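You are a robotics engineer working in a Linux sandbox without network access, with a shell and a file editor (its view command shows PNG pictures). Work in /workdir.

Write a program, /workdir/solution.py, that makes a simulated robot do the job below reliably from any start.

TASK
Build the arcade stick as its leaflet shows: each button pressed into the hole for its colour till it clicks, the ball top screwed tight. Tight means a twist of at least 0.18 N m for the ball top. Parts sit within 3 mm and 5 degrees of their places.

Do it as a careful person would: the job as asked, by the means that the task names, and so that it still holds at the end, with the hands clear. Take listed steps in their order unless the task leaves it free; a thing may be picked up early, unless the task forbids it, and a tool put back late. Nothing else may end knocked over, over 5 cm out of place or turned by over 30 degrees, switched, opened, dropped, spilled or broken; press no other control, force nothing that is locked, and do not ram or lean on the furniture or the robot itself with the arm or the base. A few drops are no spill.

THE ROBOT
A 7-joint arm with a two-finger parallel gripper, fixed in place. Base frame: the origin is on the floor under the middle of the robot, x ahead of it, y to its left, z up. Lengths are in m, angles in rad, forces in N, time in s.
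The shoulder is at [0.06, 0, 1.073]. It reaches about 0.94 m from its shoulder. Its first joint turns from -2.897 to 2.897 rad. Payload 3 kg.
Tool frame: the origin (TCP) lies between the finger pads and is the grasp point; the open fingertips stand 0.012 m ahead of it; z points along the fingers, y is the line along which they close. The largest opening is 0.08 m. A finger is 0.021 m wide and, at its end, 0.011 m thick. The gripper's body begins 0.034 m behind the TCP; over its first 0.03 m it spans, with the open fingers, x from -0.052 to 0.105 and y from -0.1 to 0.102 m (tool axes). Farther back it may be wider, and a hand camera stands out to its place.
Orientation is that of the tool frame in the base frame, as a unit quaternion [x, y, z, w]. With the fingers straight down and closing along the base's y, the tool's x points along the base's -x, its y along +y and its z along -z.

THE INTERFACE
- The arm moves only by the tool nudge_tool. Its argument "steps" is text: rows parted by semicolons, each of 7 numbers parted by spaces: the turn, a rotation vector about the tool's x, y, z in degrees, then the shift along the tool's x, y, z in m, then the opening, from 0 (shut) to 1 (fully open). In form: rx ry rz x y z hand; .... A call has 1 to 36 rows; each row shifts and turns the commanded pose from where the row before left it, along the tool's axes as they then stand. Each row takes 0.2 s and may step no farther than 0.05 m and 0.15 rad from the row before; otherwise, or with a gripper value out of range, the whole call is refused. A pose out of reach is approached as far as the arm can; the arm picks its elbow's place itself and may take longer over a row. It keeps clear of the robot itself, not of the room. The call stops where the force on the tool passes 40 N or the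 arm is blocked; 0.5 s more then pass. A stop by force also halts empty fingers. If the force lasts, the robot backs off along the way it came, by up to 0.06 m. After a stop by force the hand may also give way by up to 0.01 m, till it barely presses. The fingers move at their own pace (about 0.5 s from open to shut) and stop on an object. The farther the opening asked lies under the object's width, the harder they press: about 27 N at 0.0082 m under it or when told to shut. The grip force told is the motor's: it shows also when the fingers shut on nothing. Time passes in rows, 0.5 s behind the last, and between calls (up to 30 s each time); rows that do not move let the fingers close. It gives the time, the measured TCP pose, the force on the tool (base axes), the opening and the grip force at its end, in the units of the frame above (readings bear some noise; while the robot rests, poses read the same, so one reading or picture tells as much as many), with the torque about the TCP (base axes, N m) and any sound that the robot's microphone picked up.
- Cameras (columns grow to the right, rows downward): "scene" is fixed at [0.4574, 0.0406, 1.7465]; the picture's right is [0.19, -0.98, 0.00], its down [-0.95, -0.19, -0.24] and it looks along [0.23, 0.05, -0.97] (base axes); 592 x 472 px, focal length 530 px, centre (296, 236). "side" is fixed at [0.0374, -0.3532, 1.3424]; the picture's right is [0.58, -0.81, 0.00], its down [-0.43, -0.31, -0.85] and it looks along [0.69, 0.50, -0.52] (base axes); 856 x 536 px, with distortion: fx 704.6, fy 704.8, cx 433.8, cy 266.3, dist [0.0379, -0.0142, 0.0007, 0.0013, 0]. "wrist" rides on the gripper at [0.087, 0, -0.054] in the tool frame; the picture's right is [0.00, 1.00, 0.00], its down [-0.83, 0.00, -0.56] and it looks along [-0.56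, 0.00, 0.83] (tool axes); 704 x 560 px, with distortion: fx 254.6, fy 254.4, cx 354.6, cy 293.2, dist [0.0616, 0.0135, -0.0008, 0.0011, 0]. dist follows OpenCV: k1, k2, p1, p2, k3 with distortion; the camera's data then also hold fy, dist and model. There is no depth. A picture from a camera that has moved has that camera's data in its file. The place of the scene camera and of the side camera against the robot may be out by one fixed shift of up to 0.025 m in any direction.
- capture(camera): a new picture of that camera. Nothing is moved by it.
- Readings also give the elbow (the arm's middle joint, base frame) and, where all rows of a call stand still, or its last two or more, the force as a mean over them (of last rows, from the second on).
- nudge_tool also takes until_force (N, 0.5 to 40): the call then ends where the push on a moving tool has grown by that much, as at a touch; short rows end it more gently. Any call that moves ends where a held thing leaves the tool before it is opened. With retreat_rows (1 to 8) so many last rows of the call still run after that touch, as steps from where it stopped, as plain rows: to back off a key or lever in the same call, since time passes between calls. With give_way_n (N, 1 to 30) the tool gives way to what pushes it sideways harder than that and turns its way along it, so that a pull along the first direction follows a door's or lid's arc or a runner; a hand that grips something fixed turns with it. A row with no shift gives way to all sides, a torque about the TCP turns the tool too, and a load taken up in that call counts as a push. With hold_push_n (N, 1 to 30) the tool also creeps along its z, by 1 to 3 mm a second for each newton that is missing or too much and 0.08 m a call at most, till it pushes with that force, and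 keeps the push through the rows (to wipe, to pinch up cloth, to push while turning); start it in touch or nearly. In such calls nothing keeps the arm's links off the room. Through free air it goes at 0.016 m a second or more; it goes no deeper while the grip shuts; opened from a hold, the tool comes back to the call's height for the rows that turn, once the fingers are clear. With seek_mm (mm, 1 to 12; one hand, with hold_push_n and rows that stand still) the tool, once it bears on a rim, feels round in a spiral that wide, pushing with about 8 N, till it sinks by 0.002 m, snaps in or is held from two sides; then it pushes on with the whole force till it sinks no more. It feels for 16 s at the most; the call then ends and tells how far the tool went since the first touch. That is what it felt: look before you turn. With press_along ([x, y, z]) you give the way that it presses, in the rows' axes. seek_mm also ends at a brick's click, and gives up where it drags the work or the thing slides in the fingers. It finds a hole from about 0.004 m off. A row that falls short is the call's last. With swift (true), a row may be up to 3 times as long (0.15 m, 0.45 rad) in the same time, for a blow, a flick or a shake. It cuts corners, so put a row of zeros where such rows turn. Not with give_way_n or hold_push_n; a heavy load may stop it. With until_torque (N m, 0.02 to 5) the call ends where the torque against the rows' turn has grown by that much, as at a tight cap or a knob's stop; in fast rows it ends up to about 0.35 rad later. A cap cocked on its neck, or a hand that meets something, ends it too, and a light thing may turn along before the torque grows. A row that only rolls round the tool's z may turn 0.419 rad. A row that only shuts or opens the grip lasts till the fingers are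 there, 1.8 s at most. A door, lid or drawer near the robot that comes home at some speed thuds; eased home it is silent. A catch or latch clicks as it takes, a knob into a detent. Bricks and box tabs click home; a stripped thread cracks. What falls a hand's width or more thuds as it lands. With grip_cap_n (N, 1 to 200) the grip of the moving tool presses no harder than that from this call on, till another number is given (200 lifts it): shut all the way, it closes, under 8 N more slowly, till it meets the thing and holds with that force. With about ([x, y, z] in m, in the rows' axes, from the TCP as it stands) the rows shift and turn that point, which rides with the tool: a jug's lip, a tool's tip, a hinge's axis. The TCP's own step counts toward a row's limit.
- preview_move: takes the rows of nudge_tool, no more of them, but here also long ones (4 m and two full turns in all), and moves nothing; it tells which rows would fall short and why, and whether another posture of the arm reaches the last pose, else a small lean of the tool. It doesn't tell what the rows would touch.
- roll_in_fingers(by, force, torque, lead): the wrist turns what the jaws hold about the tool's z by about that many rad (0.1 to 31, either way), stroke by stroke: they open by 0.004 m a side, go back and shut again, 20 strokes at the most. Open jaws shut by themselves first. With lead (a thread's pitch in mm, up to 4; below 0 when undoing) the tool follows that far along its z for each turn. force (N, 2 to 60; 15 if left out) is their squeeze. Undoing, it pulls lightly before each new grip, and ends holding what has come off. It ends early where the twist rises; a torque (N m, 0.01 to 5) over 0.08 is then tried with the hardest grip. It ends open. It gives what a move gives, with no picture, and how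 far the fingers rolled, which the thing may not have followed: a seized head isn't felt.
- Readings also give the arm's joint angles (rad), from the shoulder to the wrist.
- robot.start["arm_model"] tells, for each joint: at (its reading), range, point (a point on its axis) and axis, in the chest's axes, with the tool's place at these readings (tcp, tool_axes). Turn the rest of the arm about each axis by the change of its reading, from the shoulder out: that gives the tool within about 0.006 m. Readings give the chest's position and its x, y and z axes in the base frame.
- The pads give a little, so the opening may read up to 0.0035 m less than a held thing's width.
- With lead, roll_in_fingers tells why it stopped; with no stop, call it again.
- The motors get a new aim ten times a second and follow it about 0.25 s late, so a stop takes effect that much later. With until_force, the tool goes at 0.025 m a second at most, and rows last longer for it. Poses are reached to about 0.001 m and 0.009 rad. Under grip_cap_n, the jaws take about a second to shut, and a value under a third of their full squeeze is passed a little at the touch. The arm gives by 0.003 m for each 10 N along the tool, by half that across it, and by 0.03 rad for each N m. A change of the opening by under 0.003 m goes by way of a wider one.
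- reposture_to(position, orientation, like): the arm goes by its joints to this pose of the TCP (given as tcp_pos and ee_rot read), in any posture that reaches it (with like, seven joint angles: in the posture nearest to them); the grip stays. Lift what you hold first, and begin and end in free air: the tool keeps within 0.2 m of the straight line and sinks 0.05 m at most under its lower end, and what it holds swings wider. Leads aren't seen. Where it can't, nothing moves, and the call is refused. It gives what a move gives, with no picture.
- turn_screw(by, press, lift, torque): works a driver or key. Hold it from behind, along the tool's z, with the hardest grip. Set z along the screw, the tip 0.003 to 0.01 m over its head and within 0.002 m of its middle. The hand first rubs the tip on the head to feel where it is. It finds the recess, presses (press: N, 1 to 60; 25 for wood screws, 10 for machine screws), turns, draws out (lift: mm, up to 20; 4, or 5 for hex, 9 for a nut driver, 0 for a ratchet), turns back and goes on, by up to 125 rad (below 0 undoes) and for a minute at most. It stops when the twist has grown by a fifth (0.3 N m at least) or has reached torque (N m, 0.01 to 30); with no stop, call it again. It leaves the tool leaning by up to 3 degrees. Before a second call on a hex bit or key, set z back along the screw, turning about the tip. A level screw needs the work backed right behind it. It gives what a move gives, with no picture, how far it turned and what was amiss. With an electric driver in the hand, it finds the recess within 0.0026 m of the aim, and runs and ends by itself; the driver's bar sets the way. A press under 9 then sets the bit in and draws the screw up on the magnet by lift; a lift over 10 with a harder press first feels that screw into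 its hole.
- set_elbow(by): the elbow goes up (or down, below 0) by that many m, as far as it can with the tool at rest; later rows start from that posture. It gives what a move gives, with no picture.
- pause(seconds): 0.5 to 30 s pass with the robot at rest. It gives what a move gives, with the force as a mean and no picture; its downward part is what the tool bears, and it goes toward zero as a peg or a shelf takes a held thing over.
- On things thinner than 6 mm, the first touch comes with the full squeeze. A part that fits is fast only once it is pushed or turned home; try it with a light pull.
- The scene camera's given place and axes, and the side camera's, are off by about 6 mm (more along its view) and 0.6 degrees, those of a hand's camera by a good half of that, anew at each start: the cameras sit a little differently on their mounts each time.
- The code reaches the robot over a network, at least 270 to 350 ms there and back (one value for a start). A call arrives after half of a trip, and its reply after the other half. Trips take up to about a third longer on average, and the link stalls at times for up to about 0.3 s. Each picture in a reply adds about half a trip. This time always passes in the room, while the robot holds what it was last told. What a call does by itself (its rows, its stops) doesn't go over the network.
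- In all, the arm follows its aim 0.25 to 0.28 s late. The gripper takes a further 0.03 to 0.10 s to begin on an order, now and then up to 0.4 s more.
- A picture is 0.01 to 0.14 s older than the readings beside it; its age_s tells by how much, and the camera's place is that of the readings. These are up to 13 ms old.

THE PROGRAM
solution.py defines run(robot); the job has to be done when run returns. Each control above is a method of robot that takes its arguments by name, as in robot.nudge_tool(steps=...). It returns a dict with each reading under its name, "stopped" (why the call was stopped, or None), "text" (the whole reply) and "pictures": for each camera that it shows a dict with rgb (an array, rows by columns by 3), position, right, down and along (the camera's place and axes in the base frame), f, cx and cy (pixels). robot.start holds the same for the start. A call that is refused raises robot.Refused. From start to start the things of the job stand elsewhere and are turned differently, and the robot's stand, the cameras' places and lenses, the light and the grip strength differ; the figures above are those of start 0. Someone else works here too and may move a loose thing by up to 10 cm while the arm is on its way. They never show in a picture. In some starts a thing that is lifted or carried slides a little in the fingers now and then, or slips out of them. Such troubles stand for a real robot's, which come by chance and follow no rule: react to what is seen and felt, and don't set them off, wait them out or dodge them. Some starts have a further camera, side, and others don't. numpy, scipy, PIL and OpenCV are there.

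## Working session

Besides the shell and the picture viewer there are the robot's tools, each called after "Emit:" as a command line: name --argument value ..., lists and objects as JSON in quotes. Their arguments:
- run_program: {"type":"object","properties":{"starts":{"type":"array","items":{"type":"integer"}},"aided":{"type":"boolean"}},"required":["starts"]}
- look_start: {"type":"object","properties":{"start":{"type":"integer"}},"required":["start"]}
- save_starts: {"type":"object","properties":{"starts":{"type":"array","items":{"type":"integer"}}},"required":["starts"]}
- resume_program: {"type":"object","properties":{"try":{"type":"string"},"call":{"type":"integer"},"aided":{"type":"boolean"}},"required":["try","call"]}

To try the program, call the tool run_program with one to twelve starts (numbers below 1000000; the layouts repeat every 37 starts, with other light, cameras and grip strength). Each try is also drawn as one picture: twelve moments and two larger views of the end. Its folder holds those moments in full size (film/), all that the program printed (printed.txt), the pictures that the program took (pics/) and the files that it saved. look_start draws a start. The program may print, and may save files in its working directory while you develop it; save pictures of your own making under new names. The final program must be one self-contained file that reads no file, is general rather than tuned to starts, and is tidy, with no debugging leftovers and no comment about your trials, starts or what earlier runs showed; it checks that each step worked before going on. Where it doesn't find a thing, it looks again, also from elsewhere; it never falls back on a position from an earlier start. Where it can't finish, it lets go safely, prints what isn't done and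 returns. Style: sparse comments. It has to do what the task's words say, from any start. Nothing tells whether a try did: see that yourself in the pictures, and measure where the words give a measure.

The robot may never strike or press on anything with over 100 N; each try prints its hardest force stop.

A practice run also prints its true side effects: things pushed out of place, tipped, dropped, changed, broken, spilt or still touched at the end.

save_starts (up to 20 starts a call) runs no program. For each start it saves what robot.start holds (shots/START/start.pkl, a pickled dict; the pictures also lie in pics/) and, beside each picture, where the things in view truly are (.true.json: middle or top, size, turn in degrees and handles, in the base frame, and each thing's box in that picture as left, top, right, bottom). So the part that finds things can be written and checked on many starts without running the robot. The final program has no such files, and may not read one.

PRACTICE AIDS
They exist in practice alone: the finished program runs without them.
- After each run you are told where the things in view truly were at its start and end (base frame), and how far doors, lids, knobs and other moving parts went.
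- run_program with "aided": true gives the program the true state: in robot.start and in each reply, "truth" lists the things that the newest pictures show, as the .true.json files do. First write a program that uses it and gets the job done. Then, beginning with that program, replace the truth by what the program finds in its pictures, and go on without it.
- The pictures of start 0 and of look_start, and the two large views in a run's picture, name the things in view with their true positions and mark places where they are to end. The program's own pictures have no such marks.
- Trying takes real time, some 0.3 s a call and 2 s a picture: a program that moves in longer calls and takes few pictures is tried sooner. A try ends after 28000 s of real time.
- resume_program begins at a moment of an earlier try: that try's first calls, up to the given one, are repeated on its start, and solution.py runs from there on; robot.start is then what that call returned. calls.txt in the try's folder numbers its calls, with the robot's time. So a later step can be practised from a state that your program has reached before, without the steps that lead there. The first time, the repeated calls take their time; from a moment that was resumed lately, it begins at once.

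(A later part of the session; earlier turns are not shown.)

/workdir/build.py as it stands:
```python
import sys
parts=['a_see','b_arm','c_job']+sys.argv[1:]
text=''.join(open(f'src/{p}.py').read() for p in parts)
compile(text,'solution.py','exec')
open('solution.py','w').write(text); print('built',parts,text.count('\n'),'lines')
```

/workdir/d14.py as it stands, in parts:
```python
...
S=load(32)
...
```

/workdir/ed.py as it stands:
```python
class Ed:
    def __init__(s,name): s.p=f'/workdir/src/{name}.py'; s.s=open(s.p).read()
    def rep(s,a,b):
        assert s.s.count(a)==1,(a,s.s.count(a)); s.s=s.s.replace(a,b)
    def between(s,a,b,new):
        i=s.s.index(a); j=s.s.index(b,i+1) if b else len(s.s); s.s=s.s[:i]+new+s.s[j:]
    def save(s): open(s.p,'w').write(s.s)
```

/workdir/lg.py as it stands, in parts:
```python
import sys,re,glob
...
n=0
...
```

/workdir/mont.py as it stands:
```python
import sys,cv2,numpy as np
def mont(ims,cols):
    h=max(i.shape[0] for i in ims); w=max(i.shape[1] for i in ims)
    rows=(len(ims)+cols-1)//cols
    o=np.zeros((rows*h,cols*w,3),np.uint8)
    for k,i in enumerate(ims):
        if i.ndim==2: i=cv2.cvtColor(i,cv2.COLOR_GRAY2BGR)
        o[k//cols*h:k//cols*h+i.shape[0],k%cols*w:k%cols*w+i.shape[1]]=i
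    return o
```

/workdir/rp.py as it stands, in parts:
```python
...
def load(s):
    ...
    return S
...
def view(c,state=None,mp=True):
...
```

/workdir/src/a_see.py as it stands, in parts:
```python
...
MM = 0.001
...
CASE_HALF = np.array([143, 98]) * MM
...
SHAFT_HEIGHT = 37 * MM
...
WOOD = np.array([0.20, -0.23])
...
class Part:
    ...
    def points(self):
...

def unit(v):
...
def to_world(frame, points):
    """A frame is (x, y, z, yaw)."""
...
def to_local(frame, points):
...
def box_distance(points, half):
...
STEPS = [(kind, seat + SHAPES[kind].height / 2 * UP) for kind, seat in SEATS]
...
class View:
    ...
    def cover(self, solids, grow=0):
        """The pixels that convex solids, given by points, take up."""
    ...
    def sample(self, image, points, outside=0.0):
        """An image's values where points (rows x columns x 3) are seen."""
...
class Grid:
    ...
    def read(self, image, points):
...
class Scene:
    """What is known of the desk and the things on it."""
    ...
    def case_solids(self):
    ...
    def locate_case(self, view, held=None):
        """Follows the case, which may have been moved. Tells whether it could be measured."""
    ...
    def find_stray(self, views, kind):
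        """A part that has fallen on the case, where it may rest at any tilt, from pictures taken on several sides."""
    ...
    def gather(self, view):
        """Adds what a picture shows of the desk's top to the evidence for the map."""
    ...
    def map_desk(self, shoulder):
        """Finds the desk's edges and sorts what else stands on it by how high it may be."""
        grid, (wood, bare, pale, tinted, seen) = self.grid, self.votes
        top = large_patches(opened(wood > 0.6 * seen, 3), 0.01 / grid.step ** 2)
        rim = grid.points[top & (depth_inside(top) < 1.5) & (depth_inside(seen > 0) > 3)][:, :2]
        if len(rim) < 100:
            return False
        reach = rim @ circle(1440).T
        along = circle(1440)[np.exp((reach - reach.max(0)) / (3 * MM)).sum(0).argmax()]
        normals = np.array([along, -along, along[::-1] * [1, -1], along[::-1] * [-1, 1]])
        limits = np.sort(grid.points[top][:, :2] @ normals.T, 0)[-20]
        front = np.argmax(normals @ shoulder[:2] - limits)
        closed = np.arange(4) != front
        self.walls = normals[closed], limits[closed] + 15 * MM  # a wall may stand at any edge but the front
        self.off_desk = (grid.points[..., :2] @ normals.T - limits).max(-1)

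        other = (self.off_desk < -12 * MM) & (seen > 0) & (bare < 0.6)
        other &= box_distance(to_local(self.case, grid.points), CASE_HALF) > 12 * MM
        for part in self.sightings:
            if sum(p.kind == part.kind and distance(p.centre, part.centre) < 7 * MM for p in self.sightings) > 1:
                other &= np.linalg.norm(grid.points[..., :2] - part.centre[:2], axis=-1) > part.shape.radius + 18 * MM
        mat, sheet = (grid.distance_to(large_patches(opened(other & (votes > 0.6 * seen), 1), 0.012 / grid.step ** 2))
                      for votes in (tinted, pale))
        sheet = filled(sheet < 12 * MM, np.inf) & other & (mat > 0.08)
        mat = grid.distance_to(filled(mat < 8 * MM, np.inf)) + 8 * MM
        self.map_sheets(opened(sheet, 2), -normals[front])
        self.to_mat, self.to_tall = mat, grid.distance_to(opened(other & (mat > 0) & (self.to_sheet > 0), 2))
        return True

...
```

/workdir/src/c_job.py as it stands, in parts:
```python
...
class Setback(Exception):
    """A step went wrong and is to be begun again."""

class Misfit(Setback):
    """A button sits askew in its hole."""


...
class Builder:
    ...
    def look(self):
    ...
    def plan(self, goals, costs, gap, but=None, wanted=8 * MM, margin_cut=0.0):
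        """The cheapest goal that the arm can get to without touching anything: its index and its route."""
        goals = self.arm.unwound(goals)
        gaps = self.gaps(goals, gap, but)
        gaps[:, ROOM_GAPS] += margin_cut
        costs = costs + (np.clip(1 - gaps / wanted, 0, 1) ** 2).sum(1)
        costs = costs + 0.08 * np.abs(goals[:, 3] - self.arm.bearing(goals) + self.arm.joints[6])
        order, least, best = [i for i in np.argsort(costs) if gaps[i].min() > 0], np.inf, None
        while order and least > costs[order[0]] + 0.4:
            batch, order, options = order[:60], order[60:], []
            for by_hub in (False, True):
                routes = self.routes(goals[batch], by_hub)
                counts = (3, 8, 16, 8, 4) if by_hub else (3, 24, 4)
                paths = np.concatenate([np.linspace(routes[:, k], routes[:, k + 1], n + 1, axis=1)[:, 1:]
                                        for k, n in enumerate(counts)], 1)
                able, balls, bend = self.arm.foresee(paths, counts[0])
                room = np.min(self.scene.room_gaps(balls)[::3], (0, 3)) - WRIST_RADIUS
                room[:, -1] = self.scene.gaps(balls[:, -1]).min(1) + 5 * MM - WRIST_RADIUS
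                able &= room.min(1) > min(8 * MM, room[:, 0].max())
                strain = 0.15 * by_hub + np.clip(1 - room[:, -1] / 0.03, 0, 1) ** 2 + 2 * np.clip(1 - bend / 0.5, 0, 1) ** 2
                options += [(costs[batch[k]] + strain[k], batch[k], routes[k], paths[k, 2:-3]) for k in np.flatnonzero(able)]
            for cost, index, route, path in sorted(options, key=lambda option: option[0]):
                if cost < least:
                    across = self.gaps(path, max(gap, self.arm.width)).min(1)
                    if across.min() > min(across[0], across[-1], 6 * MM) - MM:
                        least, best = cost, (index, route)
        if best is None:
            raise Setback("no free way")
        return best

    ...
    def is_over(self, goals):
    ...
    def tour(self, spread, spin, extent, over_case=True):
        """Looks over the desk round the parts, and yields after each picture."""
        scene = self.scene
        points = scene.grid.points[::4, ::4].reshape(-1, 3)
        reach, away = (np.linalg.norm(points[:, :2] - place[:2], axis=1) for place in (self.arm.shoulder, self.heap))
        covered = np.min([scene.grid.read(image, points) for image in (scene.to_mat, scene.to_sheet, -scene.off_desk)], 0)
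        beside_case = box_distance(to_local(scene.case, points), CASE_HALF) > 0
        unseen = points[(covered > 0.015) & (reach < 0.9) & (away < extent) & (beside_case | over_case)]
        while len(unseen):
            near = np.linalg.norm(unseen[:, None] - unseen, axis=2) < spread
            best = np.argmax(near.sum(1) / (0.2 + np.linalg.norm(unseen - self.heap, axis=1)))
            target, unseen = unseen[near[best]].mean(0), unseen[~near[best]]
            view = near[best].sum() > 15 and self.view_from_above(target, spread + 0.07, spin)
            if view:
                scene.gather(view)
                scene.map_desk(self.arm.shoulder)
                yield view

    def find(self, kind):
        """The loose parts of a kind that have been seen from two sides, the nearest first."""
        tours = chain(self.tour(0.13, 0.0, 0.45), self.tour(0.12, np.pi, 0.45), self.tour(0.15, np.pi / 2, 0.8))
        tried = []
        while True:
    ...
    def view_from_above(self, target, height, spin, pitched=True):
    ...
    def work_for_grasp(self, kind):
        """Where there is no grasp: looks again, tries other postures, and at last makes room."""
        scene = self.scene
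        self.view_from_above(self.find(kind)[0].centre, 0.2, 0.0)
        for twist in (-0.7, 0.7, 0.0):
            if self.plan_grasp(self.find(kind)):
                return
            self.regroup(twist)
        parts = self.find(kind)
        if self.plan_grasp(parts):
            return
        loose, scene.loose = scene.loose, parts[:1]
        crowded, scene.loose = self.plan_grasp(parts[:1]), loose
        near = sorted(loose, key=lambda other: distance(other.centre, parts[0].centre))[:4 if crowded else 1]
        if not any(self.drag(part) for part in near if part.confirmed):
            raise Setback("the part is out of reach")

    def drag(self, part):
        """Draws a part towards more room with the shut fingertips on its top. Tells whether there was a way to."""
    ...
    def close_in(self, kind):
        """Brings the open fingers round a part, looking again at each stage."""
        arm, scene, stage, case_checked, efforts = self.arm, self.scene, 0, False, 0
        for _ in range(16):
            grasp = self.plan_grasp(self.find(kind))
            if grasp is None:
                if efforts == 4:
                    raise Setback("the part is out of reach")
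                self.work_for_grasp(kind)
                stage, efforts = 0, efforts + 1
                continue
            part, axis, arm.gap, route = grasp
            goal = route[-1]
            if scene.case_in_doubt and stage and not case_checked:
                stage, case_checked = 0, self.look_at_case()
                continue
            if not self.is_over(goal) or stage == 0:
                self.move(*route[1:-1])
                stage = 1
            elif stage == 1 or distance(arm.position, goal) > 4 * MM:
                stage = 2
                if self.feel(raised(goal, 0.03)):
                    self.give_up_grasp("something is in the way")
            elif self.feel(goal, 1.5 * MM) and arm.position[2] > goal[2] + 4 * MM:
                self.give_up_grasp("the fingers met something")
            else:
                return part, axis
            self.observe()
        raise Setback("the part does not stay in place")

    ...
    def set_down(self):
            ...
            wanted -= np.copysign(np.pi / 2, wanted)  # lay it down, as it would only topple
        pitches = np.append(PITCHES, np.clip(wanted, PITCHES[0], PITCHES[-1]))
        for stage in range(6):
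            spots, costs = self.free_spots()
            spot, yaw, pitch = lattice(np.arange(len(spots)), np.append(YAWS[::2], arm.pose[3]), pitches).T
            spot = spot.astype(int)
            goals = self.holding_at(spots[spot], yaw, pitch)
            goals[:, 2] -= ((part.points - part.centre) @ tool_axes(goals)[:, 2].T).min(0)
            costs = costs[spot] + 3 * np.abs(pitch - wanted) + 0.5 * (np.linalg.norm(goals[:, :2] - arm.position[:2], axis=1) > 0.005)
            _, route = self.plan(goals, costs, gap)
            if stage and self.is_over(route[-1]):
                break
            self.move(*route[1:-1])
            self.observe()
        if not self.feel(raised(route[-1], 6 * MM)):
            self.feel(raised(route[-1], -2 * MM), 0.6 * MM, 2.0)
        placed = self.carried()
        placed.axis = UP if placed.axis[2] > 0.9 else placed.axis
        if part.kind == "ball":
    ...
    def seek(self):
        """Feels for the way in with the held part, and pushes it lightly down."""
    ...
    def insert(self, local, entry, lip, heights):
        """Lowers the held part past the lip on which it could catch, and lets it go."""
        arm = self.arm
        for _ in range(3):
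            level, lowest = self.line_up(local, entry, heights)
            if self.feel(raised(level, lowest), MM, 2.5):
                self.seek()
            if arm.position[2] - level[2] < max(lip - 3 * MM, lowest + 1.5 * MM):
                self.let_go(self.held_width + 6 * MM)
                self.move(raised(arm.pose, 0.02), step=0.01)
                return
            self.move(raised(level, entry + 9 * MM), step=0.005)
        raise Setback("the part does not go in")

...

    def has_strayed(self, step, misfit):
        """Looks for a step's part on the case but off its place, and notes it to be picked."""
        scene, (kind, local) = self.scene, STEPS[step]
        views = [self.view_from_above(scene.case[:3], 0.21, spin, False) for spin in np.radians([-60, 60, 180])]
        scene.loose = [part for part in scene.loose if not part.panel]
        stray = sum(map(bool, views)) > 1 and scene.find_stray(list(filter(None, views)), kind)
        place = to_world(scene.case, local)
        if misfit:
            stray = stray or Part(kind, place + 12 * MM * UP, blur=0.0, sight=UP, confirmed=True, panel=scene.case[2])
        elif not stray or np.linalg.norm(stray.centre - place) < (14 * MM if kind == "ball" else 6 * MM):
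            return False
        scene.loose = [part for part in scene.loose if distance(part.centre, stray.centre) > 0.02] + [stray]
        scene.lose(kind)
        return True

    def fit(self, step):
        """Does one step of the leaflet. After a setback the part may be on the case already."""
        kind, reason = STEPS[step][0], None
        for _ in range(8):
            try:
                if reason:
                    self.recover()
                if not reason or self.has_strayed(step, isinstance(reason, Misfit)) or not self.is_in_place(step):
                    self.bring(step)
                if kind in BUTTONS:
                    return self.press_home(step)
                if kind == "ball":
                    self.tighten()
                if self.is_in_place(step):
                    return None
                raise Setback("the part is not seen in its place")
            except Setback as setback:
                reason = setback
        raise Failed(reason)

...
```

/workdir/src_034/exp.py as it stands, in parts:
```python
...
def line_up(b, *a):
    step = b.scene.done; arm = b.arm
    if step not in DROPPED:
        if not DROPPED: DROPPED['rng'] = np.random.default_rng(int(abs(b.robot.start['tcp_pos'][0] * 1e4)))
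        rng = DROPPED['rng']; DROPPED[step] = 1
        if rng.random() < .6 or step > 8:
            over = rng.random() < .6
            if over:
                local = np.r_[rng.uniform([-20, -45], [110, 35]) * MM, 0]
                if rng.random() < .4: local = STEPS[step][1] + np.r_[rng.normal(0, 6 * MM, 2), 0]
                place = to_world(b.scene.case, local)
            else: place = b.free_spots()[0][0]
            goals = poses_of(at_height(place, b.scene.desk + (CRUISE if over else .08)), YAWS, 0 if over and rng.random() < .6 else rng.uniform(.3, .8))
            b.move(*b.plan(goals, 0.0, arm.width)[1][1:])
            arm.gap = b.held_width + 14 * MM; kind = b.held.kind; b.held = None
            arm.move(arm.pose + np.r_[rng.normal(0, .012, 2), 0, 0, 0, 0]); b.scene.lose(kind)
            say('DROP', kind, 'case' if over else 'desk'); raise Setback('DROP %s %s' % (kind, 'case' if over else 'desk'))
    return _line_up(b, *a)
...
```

View /workdir/v/a.png

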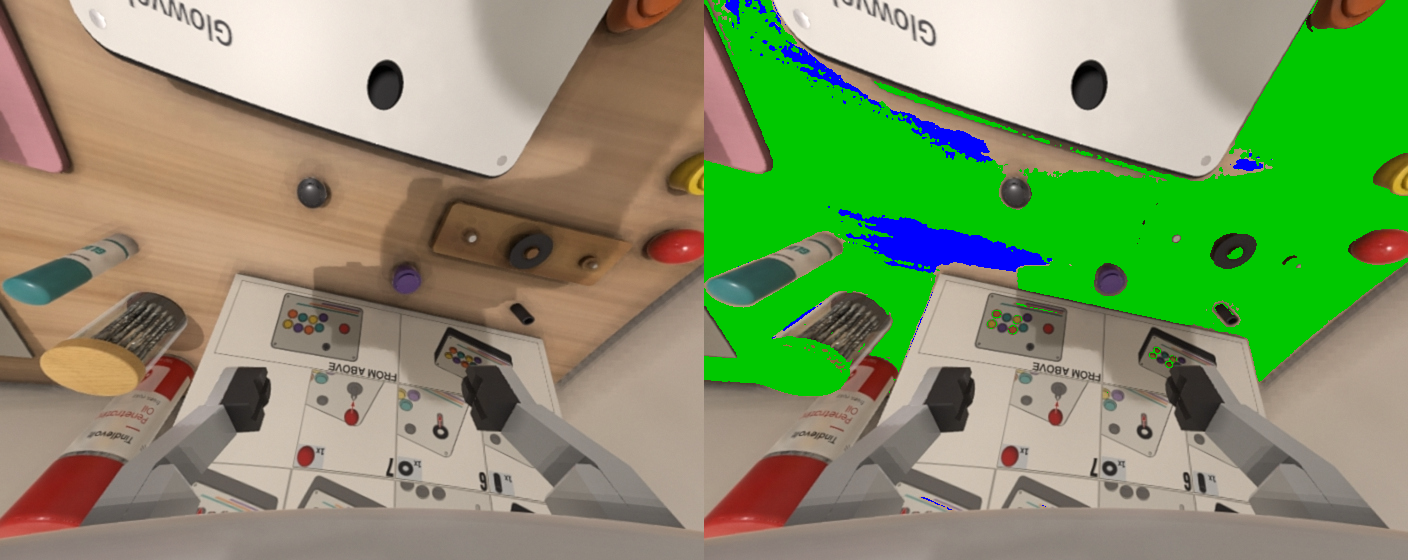

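```bash
cd /workdir && cat > d21.py <<'EOF'
from rp import *
import inspect
dirs=[os.path.dirname(p) for p in sorted(glob.glob('runs/03[0-9]_start*/shots.pkl'))]
part=int(sys.argv[1]); dirs=dirs[part::2]
def comps(g,sc,img):
    n,l,st,_=cv2.connectedComponentsWithStats((img<0).astype(np.uint8))
    return [(tuple(np.round(g.points[l==k].mean(0)[:2],2).tolist()),int(st[k,4]),round(float(box_distance(to_local(sc.case,g.points[l==k]),CASE_HALF).min()),2), round(float(np.median(sc.votes[4][l==k])),1)) for k in range(1,n)]
for d in dirs:
    try: S=load(d)
    except Exception as e: continue
    idx=[i for i,c in enumerate(S[:22]) if c['who'][0]=='survey' or 'tour' in c['who']]
    st=dict(S[idx[-1]]['state']); st['done']=0
    sc=Scene(); [setattr(sc,k,v) for k,v in st.items()]
    extra=0
    for i in idx:
        _,v=view(S[i],st,False); sc.locate_case(v); sc.gather(v)
        pts=sc.grid.points
        sight=(v.sample(~(v.hand|v.cover(sc.case_solids(),2)),pts)>.9)&(unit(v.position-pts)[...,2]>.35)
        off=np.linalg.norm(v.chroma-0.6*WOOD,axis=2)
        extra=extra+sight*v.sample(v.wood|((off<.08)&(v.light>v.level))|((off<.05)&(v.light>.7*v.level)),pts)
    sh=np.array([.06,0,1.07]); sc.map_desk(sh); a=comps(sc.grid,sc,sc.to_tall); sa=(sc.to_sheet<0)&(sc.off_desk<0); ma=(sc.to_mat<0).sum()
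    sc.votes[1]=extra; sc.map_desk(sh); b=comps(sc.grid,sc,sc.to_tall); sb=(sc.to_sheet<0)&(sc.off_desk<0); mb=(sc.to_mat<0).sum()
    near=lambda L:[c for c in L if c[2]<.2]
    print(d[5:],'sheet',sa.sum(),sb.sum(),'mat',ma,mb,'\n   A',near(a),'\n   B',near(b),flush=True)
EOF
(python d21.py 0 > v/d21_0.txt 2>&1 &) ; python d21.py 1 > v/d21_1.txt 2>&1; sleep 15; cat v/d21_0.txt v/d21_1.txt | tr -d ' ' | cut -c1-200 | head -150
```

```text
Traceback(mostrecentcalllast):
File"/workdir/d21.py",line12,in<module>
st=dict(S[idx[-1]]['state']);st['done']=0
~~~^^^^
IndexError:listindexoutofrange
030_start31sheet1268312563mat70347030
A[((0.36,0.44),52,0.01,1.0),((0.74,0.2),1052,0.13,3.0),((0.65,0.38),36,0.17,5.0)]
B[((0.74,0.21),1045,0.13,3.0)]
031_start205sheet1378913427mat66296620
A[((0.66,-0.17),1031,0.12,3.0),((0.73,0.02),22,0.06,6.0),((0.83,0.03),255,0.11,6.0)]
B[((0.66,-0.17),1024,0.12,3.0),((0.83,0.03),223,0.11,6.0)]
031_start227sheet1327913271mat65566543
A[((0.67,-0.17),1006,0.14,3.0),((0.73,0.01),30,0.07,5.0),((0.83,0.03),220,0.1,5.0)]
B[((0.66,-0.17),979,0.14,3.0),((0.83,0.03),204,0.1,5.0)]
031_start236sheet1259712425mat60095977
A[((0.53,0.31),25,0.01,1.0),((0.62,-0.07),1079,0.14,2.0),((0.68,0.11),46,0.16,4.0)]
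B[((0.62,-0.07),1070,0.14,2.0),((0.68,0.11),17,0.17,4.0)]
032_start3sheet1280612686mat65216521
A[((0.71,-0.23),923,0.14,3.0),((0.78,-0.04),37,0.18,5.0)]
B[((0.71,-0.23),922,0.14,3.0)]
033_start222sheet1261212448mat71337133
A[((0.42,-0.45),1032,0.12,3.0),((0.6,-0.37),38,0.09,4.0),((0.68,-0.43),289,0.15,4.0)]
B[((0.42,-0.45),1022,0.12,3.0),((0.68,-0.43),257,0.15,4.0)]
033_start225sheet1257512542mat66296616
A[((0.72,-0.24),820,0.16,3.0),((0.78,-0.04),39,0.18,6.0)]
B[((0.72,-0.24),820,0.16,3.0)]
033_start238sheet1404413834mat64706470
A[((0.62,-0.12),1097,0.13,3.0),((0.69,0.06),37,0.19,4.0)]
B[((0.62,-0.12),1112,0.13,3.0)]
033_start32sheet1241112214mat63176315
A[((0.67,-0.24),1047,0.16,4.0),((0.73,-0.04),17,0.17,7.0)]
B[((0.67,-0.24),1037,0.16,4.0)]
034_start12sheet1244912304mat71917187
A[((0.75,0.28),1045,0.13,4.0),((0.65,0.45),17,0.15,6.0)]
B[((0.75,0.28),1045,0.13,4.0)]
034_start18sheet1256812494mat72707260
A[((0.72,0.46),55,0.16,4.0),((0.81,0.28),1059,0.14,4.0)]
B[((0.81,0.28),1059,0.14,4.0)]
034_start9sheet1256112494mat62336225
A[((0.68,-0.18),1066,0.17,2.0),((0.73,0.01),22,0.19,5.0)]
B[((0.68,-0.18),1063,0.17,2.0)]
035_start19sheet1357213549mat61766171
A[((-0.18,-0.72),968,0.15,3.0),((0.01,-0.78),32,0.17,6.0)]
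B[((-0.18,-0.72),968,0.15,3.0)]
035_start22sheet1340813251mat62546253
A[((0.62,-0.12),1118,0.13,3.0),((0.68,0.06),30,0.18,5.0)]
B[((0.62,-0.12),1125,0.13,3.0)]
035_start25sheet1273512654mat72167205
A[((0.81,0.28),958,0.12,4.0),((0.72,0.45),24,0.17,6.0)]
B[((0.81,0.28),955,0.12,4.0)]
035_start29sheet1350313320mat63106306
A[((0.58,0.13),17,0.01,1.0),((0.67,-0.28),1083,0.15,3.0),((0.73,-0.09),41,0.16,5.0)]
B[((0.67,-0.28),1072,0.15,3.0),((0.73,-0.09),17,0.17,5.0)]
035_start33sheet1319613041mat59535953
A[((0.62,-0.18),1128,0.15,2.0),((0.68,0.01),29,0.17,6.0)]
B[((0.62,-0.18),1128,0.15,2.0)]
035_start74sheet1253112439mat70237023
A[((0.42,-0.45),1026,0.12,3.0),((0.6,-0.37),37,0.09,4.0),((0.68,-0.43),266,0.15,4.0)]
B[((0.42,-0.44),1024,0.12,3.0),((0.68,-0.42),240,0.15,4.0)]
```

```bash
cd /workdir && python lg.py 33 300 369 | cut -c1-170 | grep -v "^ *case\|in hand" | head -90
```

```text
300 LOOK #80 ['set_down', 'bring'] cpu373
 plan [381.2 479.7 765.2] spin -56 pitch -30 legs 6 gaps [57 99 99 99 7 99 67 25 80 99]
301 inspect_ball t1248 rows 32 [380.5 477.2 879.8] F [0.1, -0.4, 0.3] Mz -0.02 w80.0 
302 LOOK #81 ['inspect_ball', 'bring'] cpu376
303 feel<inspect_ball t1257 rows 36 [381.2 482. 816.3] F [0.2, 0.5, 0.1] Mz 0.03 w80.0 
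304 feel<inspect_ball t1264 rows 28 [381. 479.6 765.8] F [0.7, 0.2, 0.5] Mz 0.01 w80.0 
305 LOOK #82 ['inspect_ball', 'bring'] cpu377
 plan [381.1 479.7 765.2] spin 4 pitch -30 legs 6 gaps [99 99 99 99 7 99 65 8 67 76]
306 inspect_ball t1273 rows 36 [381. 479.3 879.3] F [-1.1, 0.5, 0.1] Mz -0.01 w80.0 
307 LOOK #83 ['inspect_ball', 'bring'] cpu378
308 feel<inspect_ball t1285 rows 36 [381.3 479.9 815.8] F [-1.0, 0.3, 0.0] Mz 0.01 w80.0 
309 feel<inspect_ball t1292 rows 27 [380.6 478.2 765.9] F [0.0, -0.4, 0.1] Mz -0.04 w80.0 
310 LOOK #84 ['inspect_ball', 'bring'] cpu381
 plan [381.7 479.8 765.2] spin 64 pitch -30 legs 4 gaps [99 99 99 99 7 99 52 5 67 40]
311 inspect_ball t1297 rows 16 [382.6 481. 881.3] F [0.7, 0.3, 1.0] Mz -0.02 w80.0 
312 LOOK #85 ['inspect_ball', 'bring'] cpu382
313 feel<inspect_ball t1309 rows 36 [381.2 480.2 816.1] F [0.6, -0.3, 0.3] Mz 0.0 w80.0 
314 feel<inspect_ball t1315 rows 27 [380.8 479. 766. ] F [0.2, -0.2, 0.4] Mz 0.02 w80.0 
315 LOOK #86 ['inspect_ball', 'bring'] cpu385
 plan [381.5 479.4 765.2] spin 124 pitch -30 legs 4 gaps [57 99 99 99 7 99 64 24 79 24]
316 inspect_ball t1321 rows 16 [382.4 481.5 880.4] F [0.5, -0.7, -0.9] Mz -0.01 w80.0 
317 LOOK #87 ['inspect_ball', 'bring'] cpu386
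318 feel<inspect_ball t1330 rows 36 [381. 480.4 818.1] F [0.4, 0.5, -0.2] Mz 0.02 w80.0 
319 feel<inspect_ball t1337 rows 28 [381.6 478.3 764.9] F [0.6, 0.8, 0.0] Mz 0.0 w80.0 
320 LOOK #88 ['inspect_ball', 'bring'] cpu387
 plan [381.2 479.5 765.2] spin 184 pitch -25 legs 4 gaps [40 99 99 99 8 99 99 64 99 44]
321 inspect_ball t1342 rows 16 [380.7 480.3 880.8] F [-0.3, 0.3, -0.3] Mz 0.01 w80.0 
322 LOOK #89 ['inspect_ball', 'bring'] cpu388
323 feel<inspect_ball t1352 rows 36 [379.8 479.5 816.3] F [-0.2, 0.5, -0.3] Mz -0.03 w80.0 
324 feel<inspect_ball t1358 rows 27 [380.7 477.9 765.6] F [0.3, 0.0, 0.0] Mz 0.03 w80.0 
325 LOOK #90 ['inspect_ball', 'bring'] cpu389
 NOPLAN [381.5 479.4 765.2] 5
!!!! SETBACK the thread does not take
326 rise<recover t1363 rows 10 [380.5 478.2 881.6] F [-0.4, -0.2, 0.3] Mz 0.03 w80.0 
327 LOOK #91 ['recover', 'fit'] cpu390
 plan [ 525.1 274.4 1040.7] spin 0 pitch 0 legs 4 gaps [99 99 99 99 99 99 99 99 99 99]
328 travel t1373 rows 36 [ 523.2 273.7 1039.7] F [-0.8, 0.6, -0.2] Mz 0.0 w80.0 
329 travel t1374 rows 3 [ 525.2 274.3 1040.7] F [-0.3, 0.4, 0.1] Mz 0.01 w80.0 
330 set_e regroup<recover<fit t1376 rows 1 [ 525.3 274.3 1040.7] F [1.2, 0.0, 0.6] Mz -0.01 w80.0 ['out of reach, approached as far as the arm can: row 1']
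331 repos regroup<recover<fit t1379 rows 1 [ 525. 273.9 1040.4] F [-0.2, 0.1, -0.2] Mz 0.02 w80.0
 plan [412.1 207.7 980.7] spin -0 pitch 0 legs 4 gaps [99 99 99 99 99 99 99 99 99 99]
332 travel t1383 rows 8 [410.8 206.7 981.9] F [-0.3, -0.5, -0.1] Mz -0.01 w80.0 
333 LOOK #92 ['view_from_above', 'look_at_case'] cpu392
 plan [411.4 207.7 950.7] spin -60 pitch 0 legs 4 gaps [99 99 99 99 99 99 99 99 99 99]
334 travel t1389 rows 13 [411.8 209. 950.3] F [0.1, 0.5, 1.1] Mz 0.0 w80.0 
335 LOOK #93 ['view_from_above', 'has_strayed'] cpu394
 plan [411.8 207.6 950.7] spin 60 pitch 0 legs 4 gaps [99 99 99 99 99 99 99 99 99 99]
336 travel t1398 rows 23 [412.1 207.9 950.1] F [-0.2, 0.1, -0.1] Mz 0.0 w80.0 
337 LOOK #94 ['view_from_above', 'has_strayed'] cpu397
 plan [411.5 207.6 950.7] spin 180 pitch 0 legs 4 gaps [99 99 99 99 99 99 99 99 99 99]
338 travel t1406 rows 23 [411.8 208.2 950. ] F [0.3, 0.6, 0.0] Mz 0.01 w80.0 
339 LOOK #95 ['view_from_above', 'has_strayed'] cpu399
 STRAY ball None
 plan [401.8 291.9 930.7] spin -0 pitch 0 legs 4 gaps [99 99 99 99 99 99 99 99 91 99]
340 travel t1416 rows 31 [401.1 293.5 931. ] F [-0.6, 0.1, 0.4] Mz 0.01 w80.0 
341 LOOK #96 ['view_from_above', 'is_in_place'] cpu401
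 plan [401.7 292.1 930.7] spin 60 pitch 30 legs 4 gaps [99 99 99 99 99 99 97 99 88 99]
342 travel t1423 rows 14 [401.5 291.7 930.5] F [-0.4, -0.7, -0.1] Mz 0.03 w80.0 
343 LOOK #97 ['view_from_above', 'is_in_place'] cpu404
 plan [401.6 292.1 930.7] spin 180 pitch 30 legs 4 gaps [99 99 99 99 99 99 97 99 88 99]
344 travel t1431 rows 23 [401.1 291.4 930.3] F [-0.6, 0.2, -0.8] Mz 0.0 w80.0 
345 LOOK #98 ['view_from_above', 'is_in_place'] cpu406
 plan [381.3 478.9 759.2] spin 164 pitch 0 legs 4 gaps [60 99 99 99 5 99 69 27 84 78]
346 close_in t1438 rows 9 [381.3 480.7 880.2] F [-0.1, 0.3, -0.1] Mz 0.02 w46.2 
347 LOOK #99 ['close_in', 'pick'] cpu409
 plan [381.6 479.6 759.2] spin 164 pitch 0 legs 4 gaps [60 99 99 99 5 99 71 29 86 77]
348 feel<close_in t1449 rows 36 [382.1 480.1 815.4] F [0.3, 0.8, 0.3] Mz -0.01 w46.2 
349 feel<close_in t1453 rows 15 [381.1 479.3 788.8] F [0.1, -0.1, 0.0] Mz 0.0 w46.2 
350 LOOK #100 ['close_in', 'pick'] cpu412
 plan [381.6 479.6 759.2] spin 164 pitch 0 legs 4 gaps [60 99 99 99 5 99 71 29 86 77]
351 feel<close_in t1463 rows 23 [381.9 481.2 758.2] F [0.3, 0.1, 0.9] Mz 0.0 w46.2 
352 pick<pick_upright<bring t1464 rows 2 [382.1 481.1 758.2] F [0.3, 0.0, -0.5] Mz -0.01 w33.0 
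353 pick t1467 rows 7 [381.7 480.7 881.3] F [0.0, 1.0, 0.0] Mz -0.01 w33.0 
 plan [403.6 291.3 838.8] spin 180 pitch 0 legs 4 gaps [99 99 99 99 85 99 12 30 13 99]
354 line_up t1470 rows 9 [404.2 291.6 880.3] F [0.5, 0.7, -0.2] Mz -0.02 w33.0 
355 LOOK #101 ['line_up', 'start_thread'] cpu416 held ball err[-0.5 -1.1 0.6] tilt1
 plan [402.3 292.6 838.8] spin 180 pitch 0 legs 4 gaps [99 99 99 99 85 99 12 30 13 99]
356 feel<line_up t1476 rows 16 [402.6 293.7 857.8] F [0.1, 0.3, -1.0] Mz -0.02 w33.0 
357 LOOK #102 ['line_up', 'start_thread'] cpu417 held ball err[-0. -1.3 1. ] tilt1
 plan [403.3 293. 838.8] spin 180 pitch 0 legs 4 gaps [99 99 99 99 85 99 12 30 13 99]
358 feel<start_thread t1482 rows 34 [402.8 294.4 847.9] F [-0.5, -1.4, -0.1] Mz 0.01 w33.0 ["TOUCH19
359 seek<start_thread<bring t1488 rows 2 [402.4 294.1 844.1] F [0.9, -0.3, 1.2] Mz 0.0 w33.0 ['the tool went since the first touch: [-0.0001, 0.0, 0.0]', 'stopped in row 
360 LOOK #103 ['start_thread', 'bring'] cpu419 held ball err[-0.3 -0.7 1.2] tilt0
361 start_thread<bring<fit t1493 rows 17 [400.9 292.6 843.8] F [0.7, 2.5, 2.3] Mz -0.01 w33.0 
362 feel<start_thread t1494 rows 13 [401. 292.6 843.8] F [0.3, 1.1, 0.9] Mz -0.02 w33.0 ["TOUCH3
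363 start_thread t1496 rows 3 [401. 292.6 843.8] F [1.0, 2.8, -0.8] Mz -0.02 w33.0 
364 roll_ tighten<fit<build t1562 rows 1 [400.7 292.9 840.1] F [0.2, -0.4, 0.4] Mz 0.02 w51.6 ['fingers rolled: 18.326', 'strokes: 7']
365 roll_ tighten<fit<build t1598 rows 1 [400.6 293.2 839.6] F [-0.5, -1.1, -0.4] Mz 0.0 w51.2 ['fingers rolled: 4.067', 'strokes: 4', 'stopped: the twist at the wrist ro
366 tighten<fit<build t1600 rows 2 [400.6 293.2 839.6] F [0.8, -0.2, -0.4] Mz -0.03 w49.8 
367 tighten t1602 rows 8 [401.2 292.4 899.3] F [0.0, -0.1, 0.0] Mz 0.0 w49.8 
```

```bash
cd /workdir && for s in 27 127 30 25; do echo == $s; python lg.py $s 0 400 'NOPLAN|set_down<|drag|regroup|work_for' | cut -c1-60 | awk '{print $1,$2}' | uniq -c | tr '\n' ';' | cut -c1-900; echo; done
```

```text
== 27
      1 176 set_e;      1 177 repos;      1 NOPLAN [;      1 214 set_e;      1 215 repos;      1 229 let_go<set_down<recover;      1 323 let_go<set_down<pick_upright;      1 327 set_e;      1 328 repos;

== 127
      2 NOPLAN [661.6;      1 NOPLAN [656.6;      2 NOPLAN [660.3;      1 NOPLAN [655.3;      2 NOPLAN [660.3;      1 NOPLAN [655.3;      1 174 let_go<set_down<pick_upright;      1 178 set_e;      1 179 repos;      1 207 set_e;      1 208 repos;      1 229 set_e;      1 230 repos;      1 250 set_e;      1 251 repos;      1 320 let_go<set_down<pick_upright;      1 324 set_e;      1 325 repos;

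== 30
      1 208 set_e;      1 209 repos;      1 233 set_e;      1 234 repos;      1 258 set_e;      1 259 repos;      1 282 set_e;      1 283 repos;

== 25
      1 79 set_e;      1 80 repos;      1 207 set_e;      1 208 repos;      1 228 set_e;      1 229 repos;      1 252 set_e;      1 253 repos;      1 273 set_e;      1 274 repos;
```

```bash
cd /workdir && python lg.py 33 262 299 | cut -c1-200 | grep -v "in hand" | head -75; echo; python lg.py 27 203 214 | cut -c1-170
```

```text
262 feel<close_in t1069 rows 15 [628.5 386.3 788.6] F [0.0, 0.7, -0.3] Mz 0.01 w45.6 
263 LOOK #67 ['close_in', 'pick'] cpu302
 case False [414.2 209.2 794.3] [ 0.2 -0.8] | near ball [627.3 386.6 757.2] err[ 0.3 -0.4 1.2] tilt0
 plan [627.3 386.6 759.2] spin -3 pitch 0 legs 4 gaps [99 99 99 9 5 99 86 19 99 3]
264 feel<close_in t1081 rows 24 [626.2 386.8 759.1] F [0.4, 0.8, -0.5] Mz 0.03 w45.6 
265 pick<pick_upright<bring t1083 rows 2 [626.4 386.4 759.1] F [0.0, 0.3, -0.5] Mz 0.02 w32.8 
266 pick t1085 rows 7 [627.2 387.2 881.8] F [-0.9, -0.4, -0.9] Mz 0.0 w32.8 
 plan [406.3 293.2 839.7] spin 110 pitch 0 legs 4 gaps [99 99 99 99 85 99 12 31 13 99]
267 line_up t1091 rows 21 [405.3 291.4 879. ] F [-0.3, 0.4, -0.3] Mz 0.03 w32.8 
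268 LOOK #68 ['line_up', 'start_thread'] cpu308 held ball err[-0.3 -1.1 2.6] tilt0
 case True [413.6 209.3 794.3] [-0.4 -0.7] 
 plan [405.9 293.3 839.7] spin 110 pitch 0 legs 4 gaps [99 99 99 99 85 99 12 31 13 99]
269 feel<line_up t1098 rows 14 [406.2 295.3 859.2] F [-0.2, 0.0, -0.2] Mz 0.01 w32.8 
270 LOOK #69 ['line_up', 'start_thread'] cpu311 held ball err[-0.4 -1.1 3.5] tilt0
 case True [413.5 209.2 794.3] [-0.5 -0.8] 
 plan [405.8 293.2 839.7] spin 110 pitch 0 legs 4 gaps [99 99 99 99 85 99 12 31 13 99]
271 feel<start_thread t1106 rows 36 [405.3 294.2 850.9] F [0.0, -0.4, -0.8] Mz 0.0 w32.8 ["TOUCH19
272 seek<start_thread<bring t1111 rows 2 [405.5 294.5 847.3] F [1.1, -0.3, 0.4] Mz 0.02 w32.8 ['the tool went since the first touch: [0.0002, 0.0001, -0.0037]', 'stopped in row 2: it sank and bears ag
273 LOOK #70 ['start_thread', 'bring'] cpu314 held ball err[-0.3 -1. 3.4] tilt0
274 start_thread t1114 rows 6 [405.2 294.1 862.5] F [0.4, 0.7, -0.5] Mz 0.02 w32.8 
 plan [405.8 293.2 839.7] spin 110 pitch 0 legs 4 gaps [99 99 99 99 85 99 12 31 13 99]
275 line_up t1116 rows 3 [406.2 293. 862. ] F [-0.3, 0.2, 0.4] Mz -0.01 w32.8 
276 LOOK #71 ['line_up', 'start_thread'] cpu315 held ball err[ 0.3 -0.3 3.5] tilt0
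 case True [413. 209. 794.3] [-0. -1.] 
 plan [405. 293. 839.7] spin 110 pitch 0 legs 4 gaps [99 99 99 99 85 99 12 31 13 99]
277 feel<line_up t1121 rows 5 [404.7 294.5 859.4] F [-0.3, 0.4, -0.4] Mz -0.01 w32.8 
278 LOOK #72 ['line_up', 'start_thread'] cpu317 held ball err[-0.1 -0.9 2.4] tilt1
 case True [413.4 208.8 794.3] [ 0.4 -1.2] 
 plan [405.6 292.8 839.7] spin 110 pitch 0 legs 4 gaps [99 99 99 99 85 99 12 31 13 99]
279 feel<start_thread t1128 rows 36 [405.8 293.6 850.6] F [-0.4, -0.7, 0.2] Mz 0.01 w32.8 ["TOUCH19
280 seek<start_thread<bring t1143 rows 2 [401.7 292.8 847.1] F [0.2, 0.6, 0.4] Mz 0.03 w32.8 ['the tool went since the first touch: [-0.0039, -0.001, 0.0]', 'stopped in row 2: it sank and bears again,
281 LOOK #73 ['start_thread', 'bring'] cpu319 held ball err[-0. -0.6 3.5] tilt0
282 start_thread t1146 rows 6 [401.8 293.1 861.5] F [-0.6, 0.7, -0.6] Mz -0.01 w32.8 
 plan [381.7 480.2 759.1] spin 79 pitch 0 legs 4 gaps [62 99 99 99 5 99 88 31 99 72]
283 set_down t1156 rows 10 [381.7 478. 880.9] F [0.0, -0.7, -1.5] Mz 0.01 w32.8 
284 LOOK #74 ['set_down', 'bring'] cpu327 held ball err[-0.1 -1.1 3.1] tilt0
 case False [413.4 208.8 794.3] [ 2.4 -0.2] 
 plan [381.3 479.9 759.1] spin 49 pitch 0 legs 4 gaps [99 99 99 99 5 99 62 24 76 64]
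285 set_down t1169 rows 7 [381.3 481.7 882.1] F [-1.0, 0.2, 0.2] Mz -0.02 w32.8 
286 LOOK #75 ['set_down', 'bring'] cpu336 held ball err[ 0.2 -1. 3. ] tilt1
 case False [413.4 208.8 794.3] [ 2.4 -0.2] 
 plan [380.8 479.9 759.1] spin 19 pitch 0 legs 4 gaps [99 99 99 99 5 99 68 24 82 63]
287 set_down t1181 rows 7 [379.7 480.6 880.9] F [-0.3, 0.1, -0.4] Mz -0.02 w32.8 
288 LOOK #76 ['set_down', 'bring'] cpu346 held ball err[-0. 0.4 2.6] tilt0
 case False [413.4 208.8 794.3] [ 2.4 -0.2] 
 plan [380.6 480. 759.1] spin 4 pitch 0 legs 4 gaps [78 99 99 99 5 99 87 30 99 64]
289 set_down t1192 rows 5 [381.5 481. 881.3] F [0.5, 0.1, 0.0] Mz -0.05 w32.8 
290 LOOK #77 ['set_down', 'bring'] cpu354 held ball err[ 0.1 -0.3 2.9] tilt0
 case False [413.4 208.8 794.3] [ 2.4 -0.2] 
 plan [380.4 480.2 759.1] spin -11 pitch 0 legs 4 gaps [62 99 99 99 5 99 73 30 88 71]
291 set_down t1203 rows 5 [380.5 479.3 880.8] F [0.1, 0.1, -0.4] Mz -0.02 w32.8 
292 LOOK #78 ['set_down', 'bring'] cpu363 held ball err[ 0.3 -0.3 2.8] tilt0
 case False [413.4 208.8 794.3] [ 2.4 -0.2] 
 plan [380.3 480.3 759.1] spin -26 pitch 0 legs 4 gaps [53 99 99 99 5 99 61 21 76 84]
293 set_down t1214 rows 5 [379.1 480.9 881.2] F [0.5, -0.6, 0.0] Mz 0.01 w32.8 
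294 LOOK #79 ['set_down', 'bring'] cpu372 held ball err[ 0.3 -0.6 3.2] tilt1
 case True [411.9 208.1 794.3] [ 0.9 -0.9] 
295 feel<set_down t1224 rows 36 [380.4 481.1 815.3] F [0.1, -0.5, -0.5] Mz 0.02 w32.8 
296 feel<set_down t1230 rows 27 [379.4 480.8 765.3] F [0.2, 0.1, -0.4] Mz 0.01 w32.8 
297 feel<set_down t1233 rows 18 [380.3 480. 761.2] F [0.5, -0.5, -0.3] Mz 0.0 w32.8 ["TOUCH11
298 let_go<set_down<bring t1235 rows 2 [380.3 479.3 761.5] F [-0.4, -0.1, -0.6] Mz 0.01 w40.9 
299 set_down t1237 rows 6 [380.7 479.9 792.2] F [-1.3, -1.0, -0.4] Mz 0.02 w40.9 

203 close_in t887 rows 27 [ 540.1 -412.3 880. ] F [-1.0, -0.6, 0.0] Mz -0.01 w44.2 
204 LOOK #55 ['close_in', 'pick'] cpu259
 case False [ 116.3 -431.5 794.2] [0.3 0.5] | near orange [ 539.8 -413.6 753.6] err[-0.2 0.4 0.6] tilt0
 plan [ 539.8 -413.6 767.1] spin 33 pitch -15 legs 4 gaps [ 7 99 99 99 11 26 99 99 99 45]
205 feel<close_in t901 rows 36 [ 539.7 -414.1 815.3] F [0.0, -0.6, 0.4] Mz -0.01 w44.2 
206 feel<close_in t904 rows 11 [ 541. -413.9 798. ] F [0.7, -0.7, 0.3] Mz -0.03 w44.2 
207 LOOK #56 ['close_in', 'pick'] cpu264
 case False [ 116.3 -431.5 794.2] [0.3 0.5] | near orange [ 539.8 -413.6 753.6] err[-0.2 0.4 0.6] tilt0
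 plan [ 539.8 -413.6 767.1] spin 33 pitch -15 legs 4 gaps [ 7 99 99 99 11 26 99 99 99 45]
208 feel<close_in t915 rows 24 [ 538.1 -412.8 766.7] F [-0.4, -0.2, 0.0] Mz 0.03 w44.2 
209 pick<pick_upright<bring t917 rows 2 [ 538.2 -412.9 766.9] F [-1.2, 0.2, -0.5] Mz -0.03 w32.0 
210 pick t919 rows 6 [ 537.7 -413.7 881.3] F [-0.4, -0.6, -1.0] Mz 0.04 w32.0 
 NOPLAN [ 20.4 -390.7 809.5] 245
211 rise<recover t922 rows 3 [ 537.7 -413.8 881.3] F [0.0, -0.5, -0.4] Mz -0.02 w32.0 
212 LOOK #57 ['recover', 'fit'] cpu270 held orange err[-0.7 0.7 1.1] tilt0
 in hand [ 1.3 -0.6 14.5] believed [ 1.9 -0. 13.3]
 case False [ 116.3 -431.5 794.2] [0.3 0.5] 
 plan [ 129.8 -535.5 1040.6] spin 0 pitch 0 legs 4 gaps [99 99 99 99 99 99 99 99 99 99]
213 travel t930 rows 19 [ 130.5 -535.7 1039.6] F [-0.4, 0.1, -0.7] Mz 0.0 w31.7 
214 set_e regroup<recover<fit t932 rows 1 [ 130.5 -535.7 1039.5] F [-0.1, 0.6, -0.5] Mz 0.0 w31.7 ['out of reach, approached as far as the arm can: row 1']
```

```bash
cd /workdir && cat > p3.py <<'EOF'
from ed import Ed
e=Ed('a_see')
e.rep('''        other &= box_distance(to_local(self.case, grid.points), CASE_HALF) > 12 * MM
''','''        unsure = np.where(seen > 1, 12 * MM, 60 * MM)  # beside the case, one picture's glare or shade proves nothing
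        other &= box_distance(to_local(self.case, grid.points), CASE_HALF) > unsure
''')
e.save()
e=Ed('c_job')
e.rep('''class Misfit(Setback):''','''class Blocked(Setback):
    """There seems to be no free way."""


class Misfit(Setback):''')
e.rep('''            raise Setback("no free way")''','''            raise Blocked("no free way")''')
e.rep('''        if not any(self.drag(part) for part in near if part.confirmed):
            raise Setback("the part is out of reach")''','''        if not any(self.drag(part) for part in near if part.confirmed):
            raise Blocked("the part is out of reach")''')
e.rep('''                if efforts == 4:
                    raise Setback("the part is out of reach")''','''                if efforts == 4:
                    raise Blocked("the part is out of reach")''')
e.rep('''            if view:
                scene.gather(view)
                scene.map_desk(self.arm.shoulder)
                yield view
''','''            if view:
                self.remap([view])
                yield view

    def remap(self, views):
        for view in filter(None, views):
            self.scene.gather(view)
        self.scene.map_desk(self.arm.shoulder)
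''')
e.rep('''        self.view_from_above(self.find(kind)[0].centre, 0.2, 0.0)
        for twist''','''        self.remap([self.view_from_above(self.find(kind)[0].centre, 0.2, 0.0)])
        for twist''')
e.rep('''            costs = costs[spot] + 3 * np.abs(pitch - wanted) + 0.5 * (np.linalg.norm(goals[:, :2] - arm.position[:2], axis=1) > 0.005)
            _, route = self.plan(goals, costs, gap)
''','''            _, route = self.plan(goals, costs[spot] + 3 * np.abs(pitch - wanted) - 0.5 * self.is_over(goals), gap)
''')
e.rep('''            self.seek()
            self.look()
            if arm.position[2] - level[2] < SHAFT_HEIGHT - 2.5 * MM:
''','''            touch = arm.position[2]
            self.seek()
            self.look()
            if arm.position[2] < max(touch, level[2] + SHAFT_HEIGHT) - 2.5 * MM:
''')
e.between('''    def has_strayed(self, step, misfit):''','''        place = to_world(scene.case, local)''','''    def has_strayed(self, step, trouble):
        """Looks for a step's part on the case but off its place, and notes it to be picked."""
        scene, (kind, local) = self.scene, STEPS[step]
        views = [self.view_from_above(scene.case[:3], 0.21, spin, False) for spin in np.radians([-60, 60, 180])]
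        if isinstance(trouble, Blocked):
            self.remap(views)
        scene.loose = [part for part in scene.loose if not part.panel]
        stray = sum(map(bool, views)) > 1 and scene.find_stray(list(filter(None, views)), kind)
''')
e.rep('''        if misfit:
''','''        if isinstance(trouble, Misfit):
''')
e.rep('self.has_strayed(step, isinstance(reason, Misfit))','self.has_strayed(step, reason)')
e.save()
EOF
python p3.py && grep -n "def recover" -A 10 src/c_job.py && python - <<'EOF'
import re
s=open('/workdir/d21.py').read()
s=s.replace("dirs=dirs[part::2]","dirs=[d for d in dirs if d.endswith(('start31','start236','start29','start205'))]").replace("    sc.votes[1]=extra;","    ")
open('/workdir/d21b.py','w').write(s)
EOF
python d21b.py 0 | grep -v " B " | cut -c1-200
```

```text
728:    def recover(self):
729-        self.rise()
730-        self.check_hold()
731-        self.observe()
732-        self.regroup()
733-        self.look_at_case()
734-        if self.held:
735-            self.set_down()
736-
737-    def build(self):
738-        self.find_case()  File "/workdir/d21b.py", line 22
    sc.map_desk(sh); b=comps(sc.grid,sc,sc.to_tall); sb=(sc.to_sheet<0)&(sc.off_desk<0); mb=(sc.to_mat<0).sum()
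IndentationError: unexpected indent
```

```bash
cd /workdir && sed -i 's/^     sc.map_desk(sh); b=/    sc.map_desk(sh); b=/' d21b.py && python d21b.py 0 | grep -v " B " | cut -c1-200
```

```text
030_start31 sheet 12683 12683 mat 7034 7034 
   A [((0.74, 0.2), 1052, 0.13, 3.0), ((0.65, 0.38), 36, 0.17, 5.0)] 
031_start205 sheet 13787 13787 mat 6629 6629 
   A [((0.66, -0.17), 1031, 0.12, 3.0), ((0.73, 0.02), 22, 0.06, 6.0), ((0.83, 0.03), 255, 0.11, 6.0)] 
031_start236 sheet 12597 12597 mat 6009 6009 
   A [((0.62, -0.07), 1079, 0.14, 2.0), ((0.68, 0.11), 46, 0.16, 4.0)] 
035_start29 sheet 13503 13503 mat 6310 6310 
   A [((0.67, -0.28), 1083, 0.15, 3.0), ((0.73, -0.09), 41, 0.16, 5.0)] 
```

```bash
cd /workdir && sed -i 's/if rng.random() < .6 or step > 8:/if rng.random() < (.85 if step < 4 else .3 if step > 8 else 0):/; s/^LIMIT, TMAX = .*/LIMIT, TMAX = 20, [3600]/' src/exp.py && python build.py dbg exp
```

```text
built ['a_see', 'b_arm', 'c_job', 'dbg', 'exp'] 1938 lines
```

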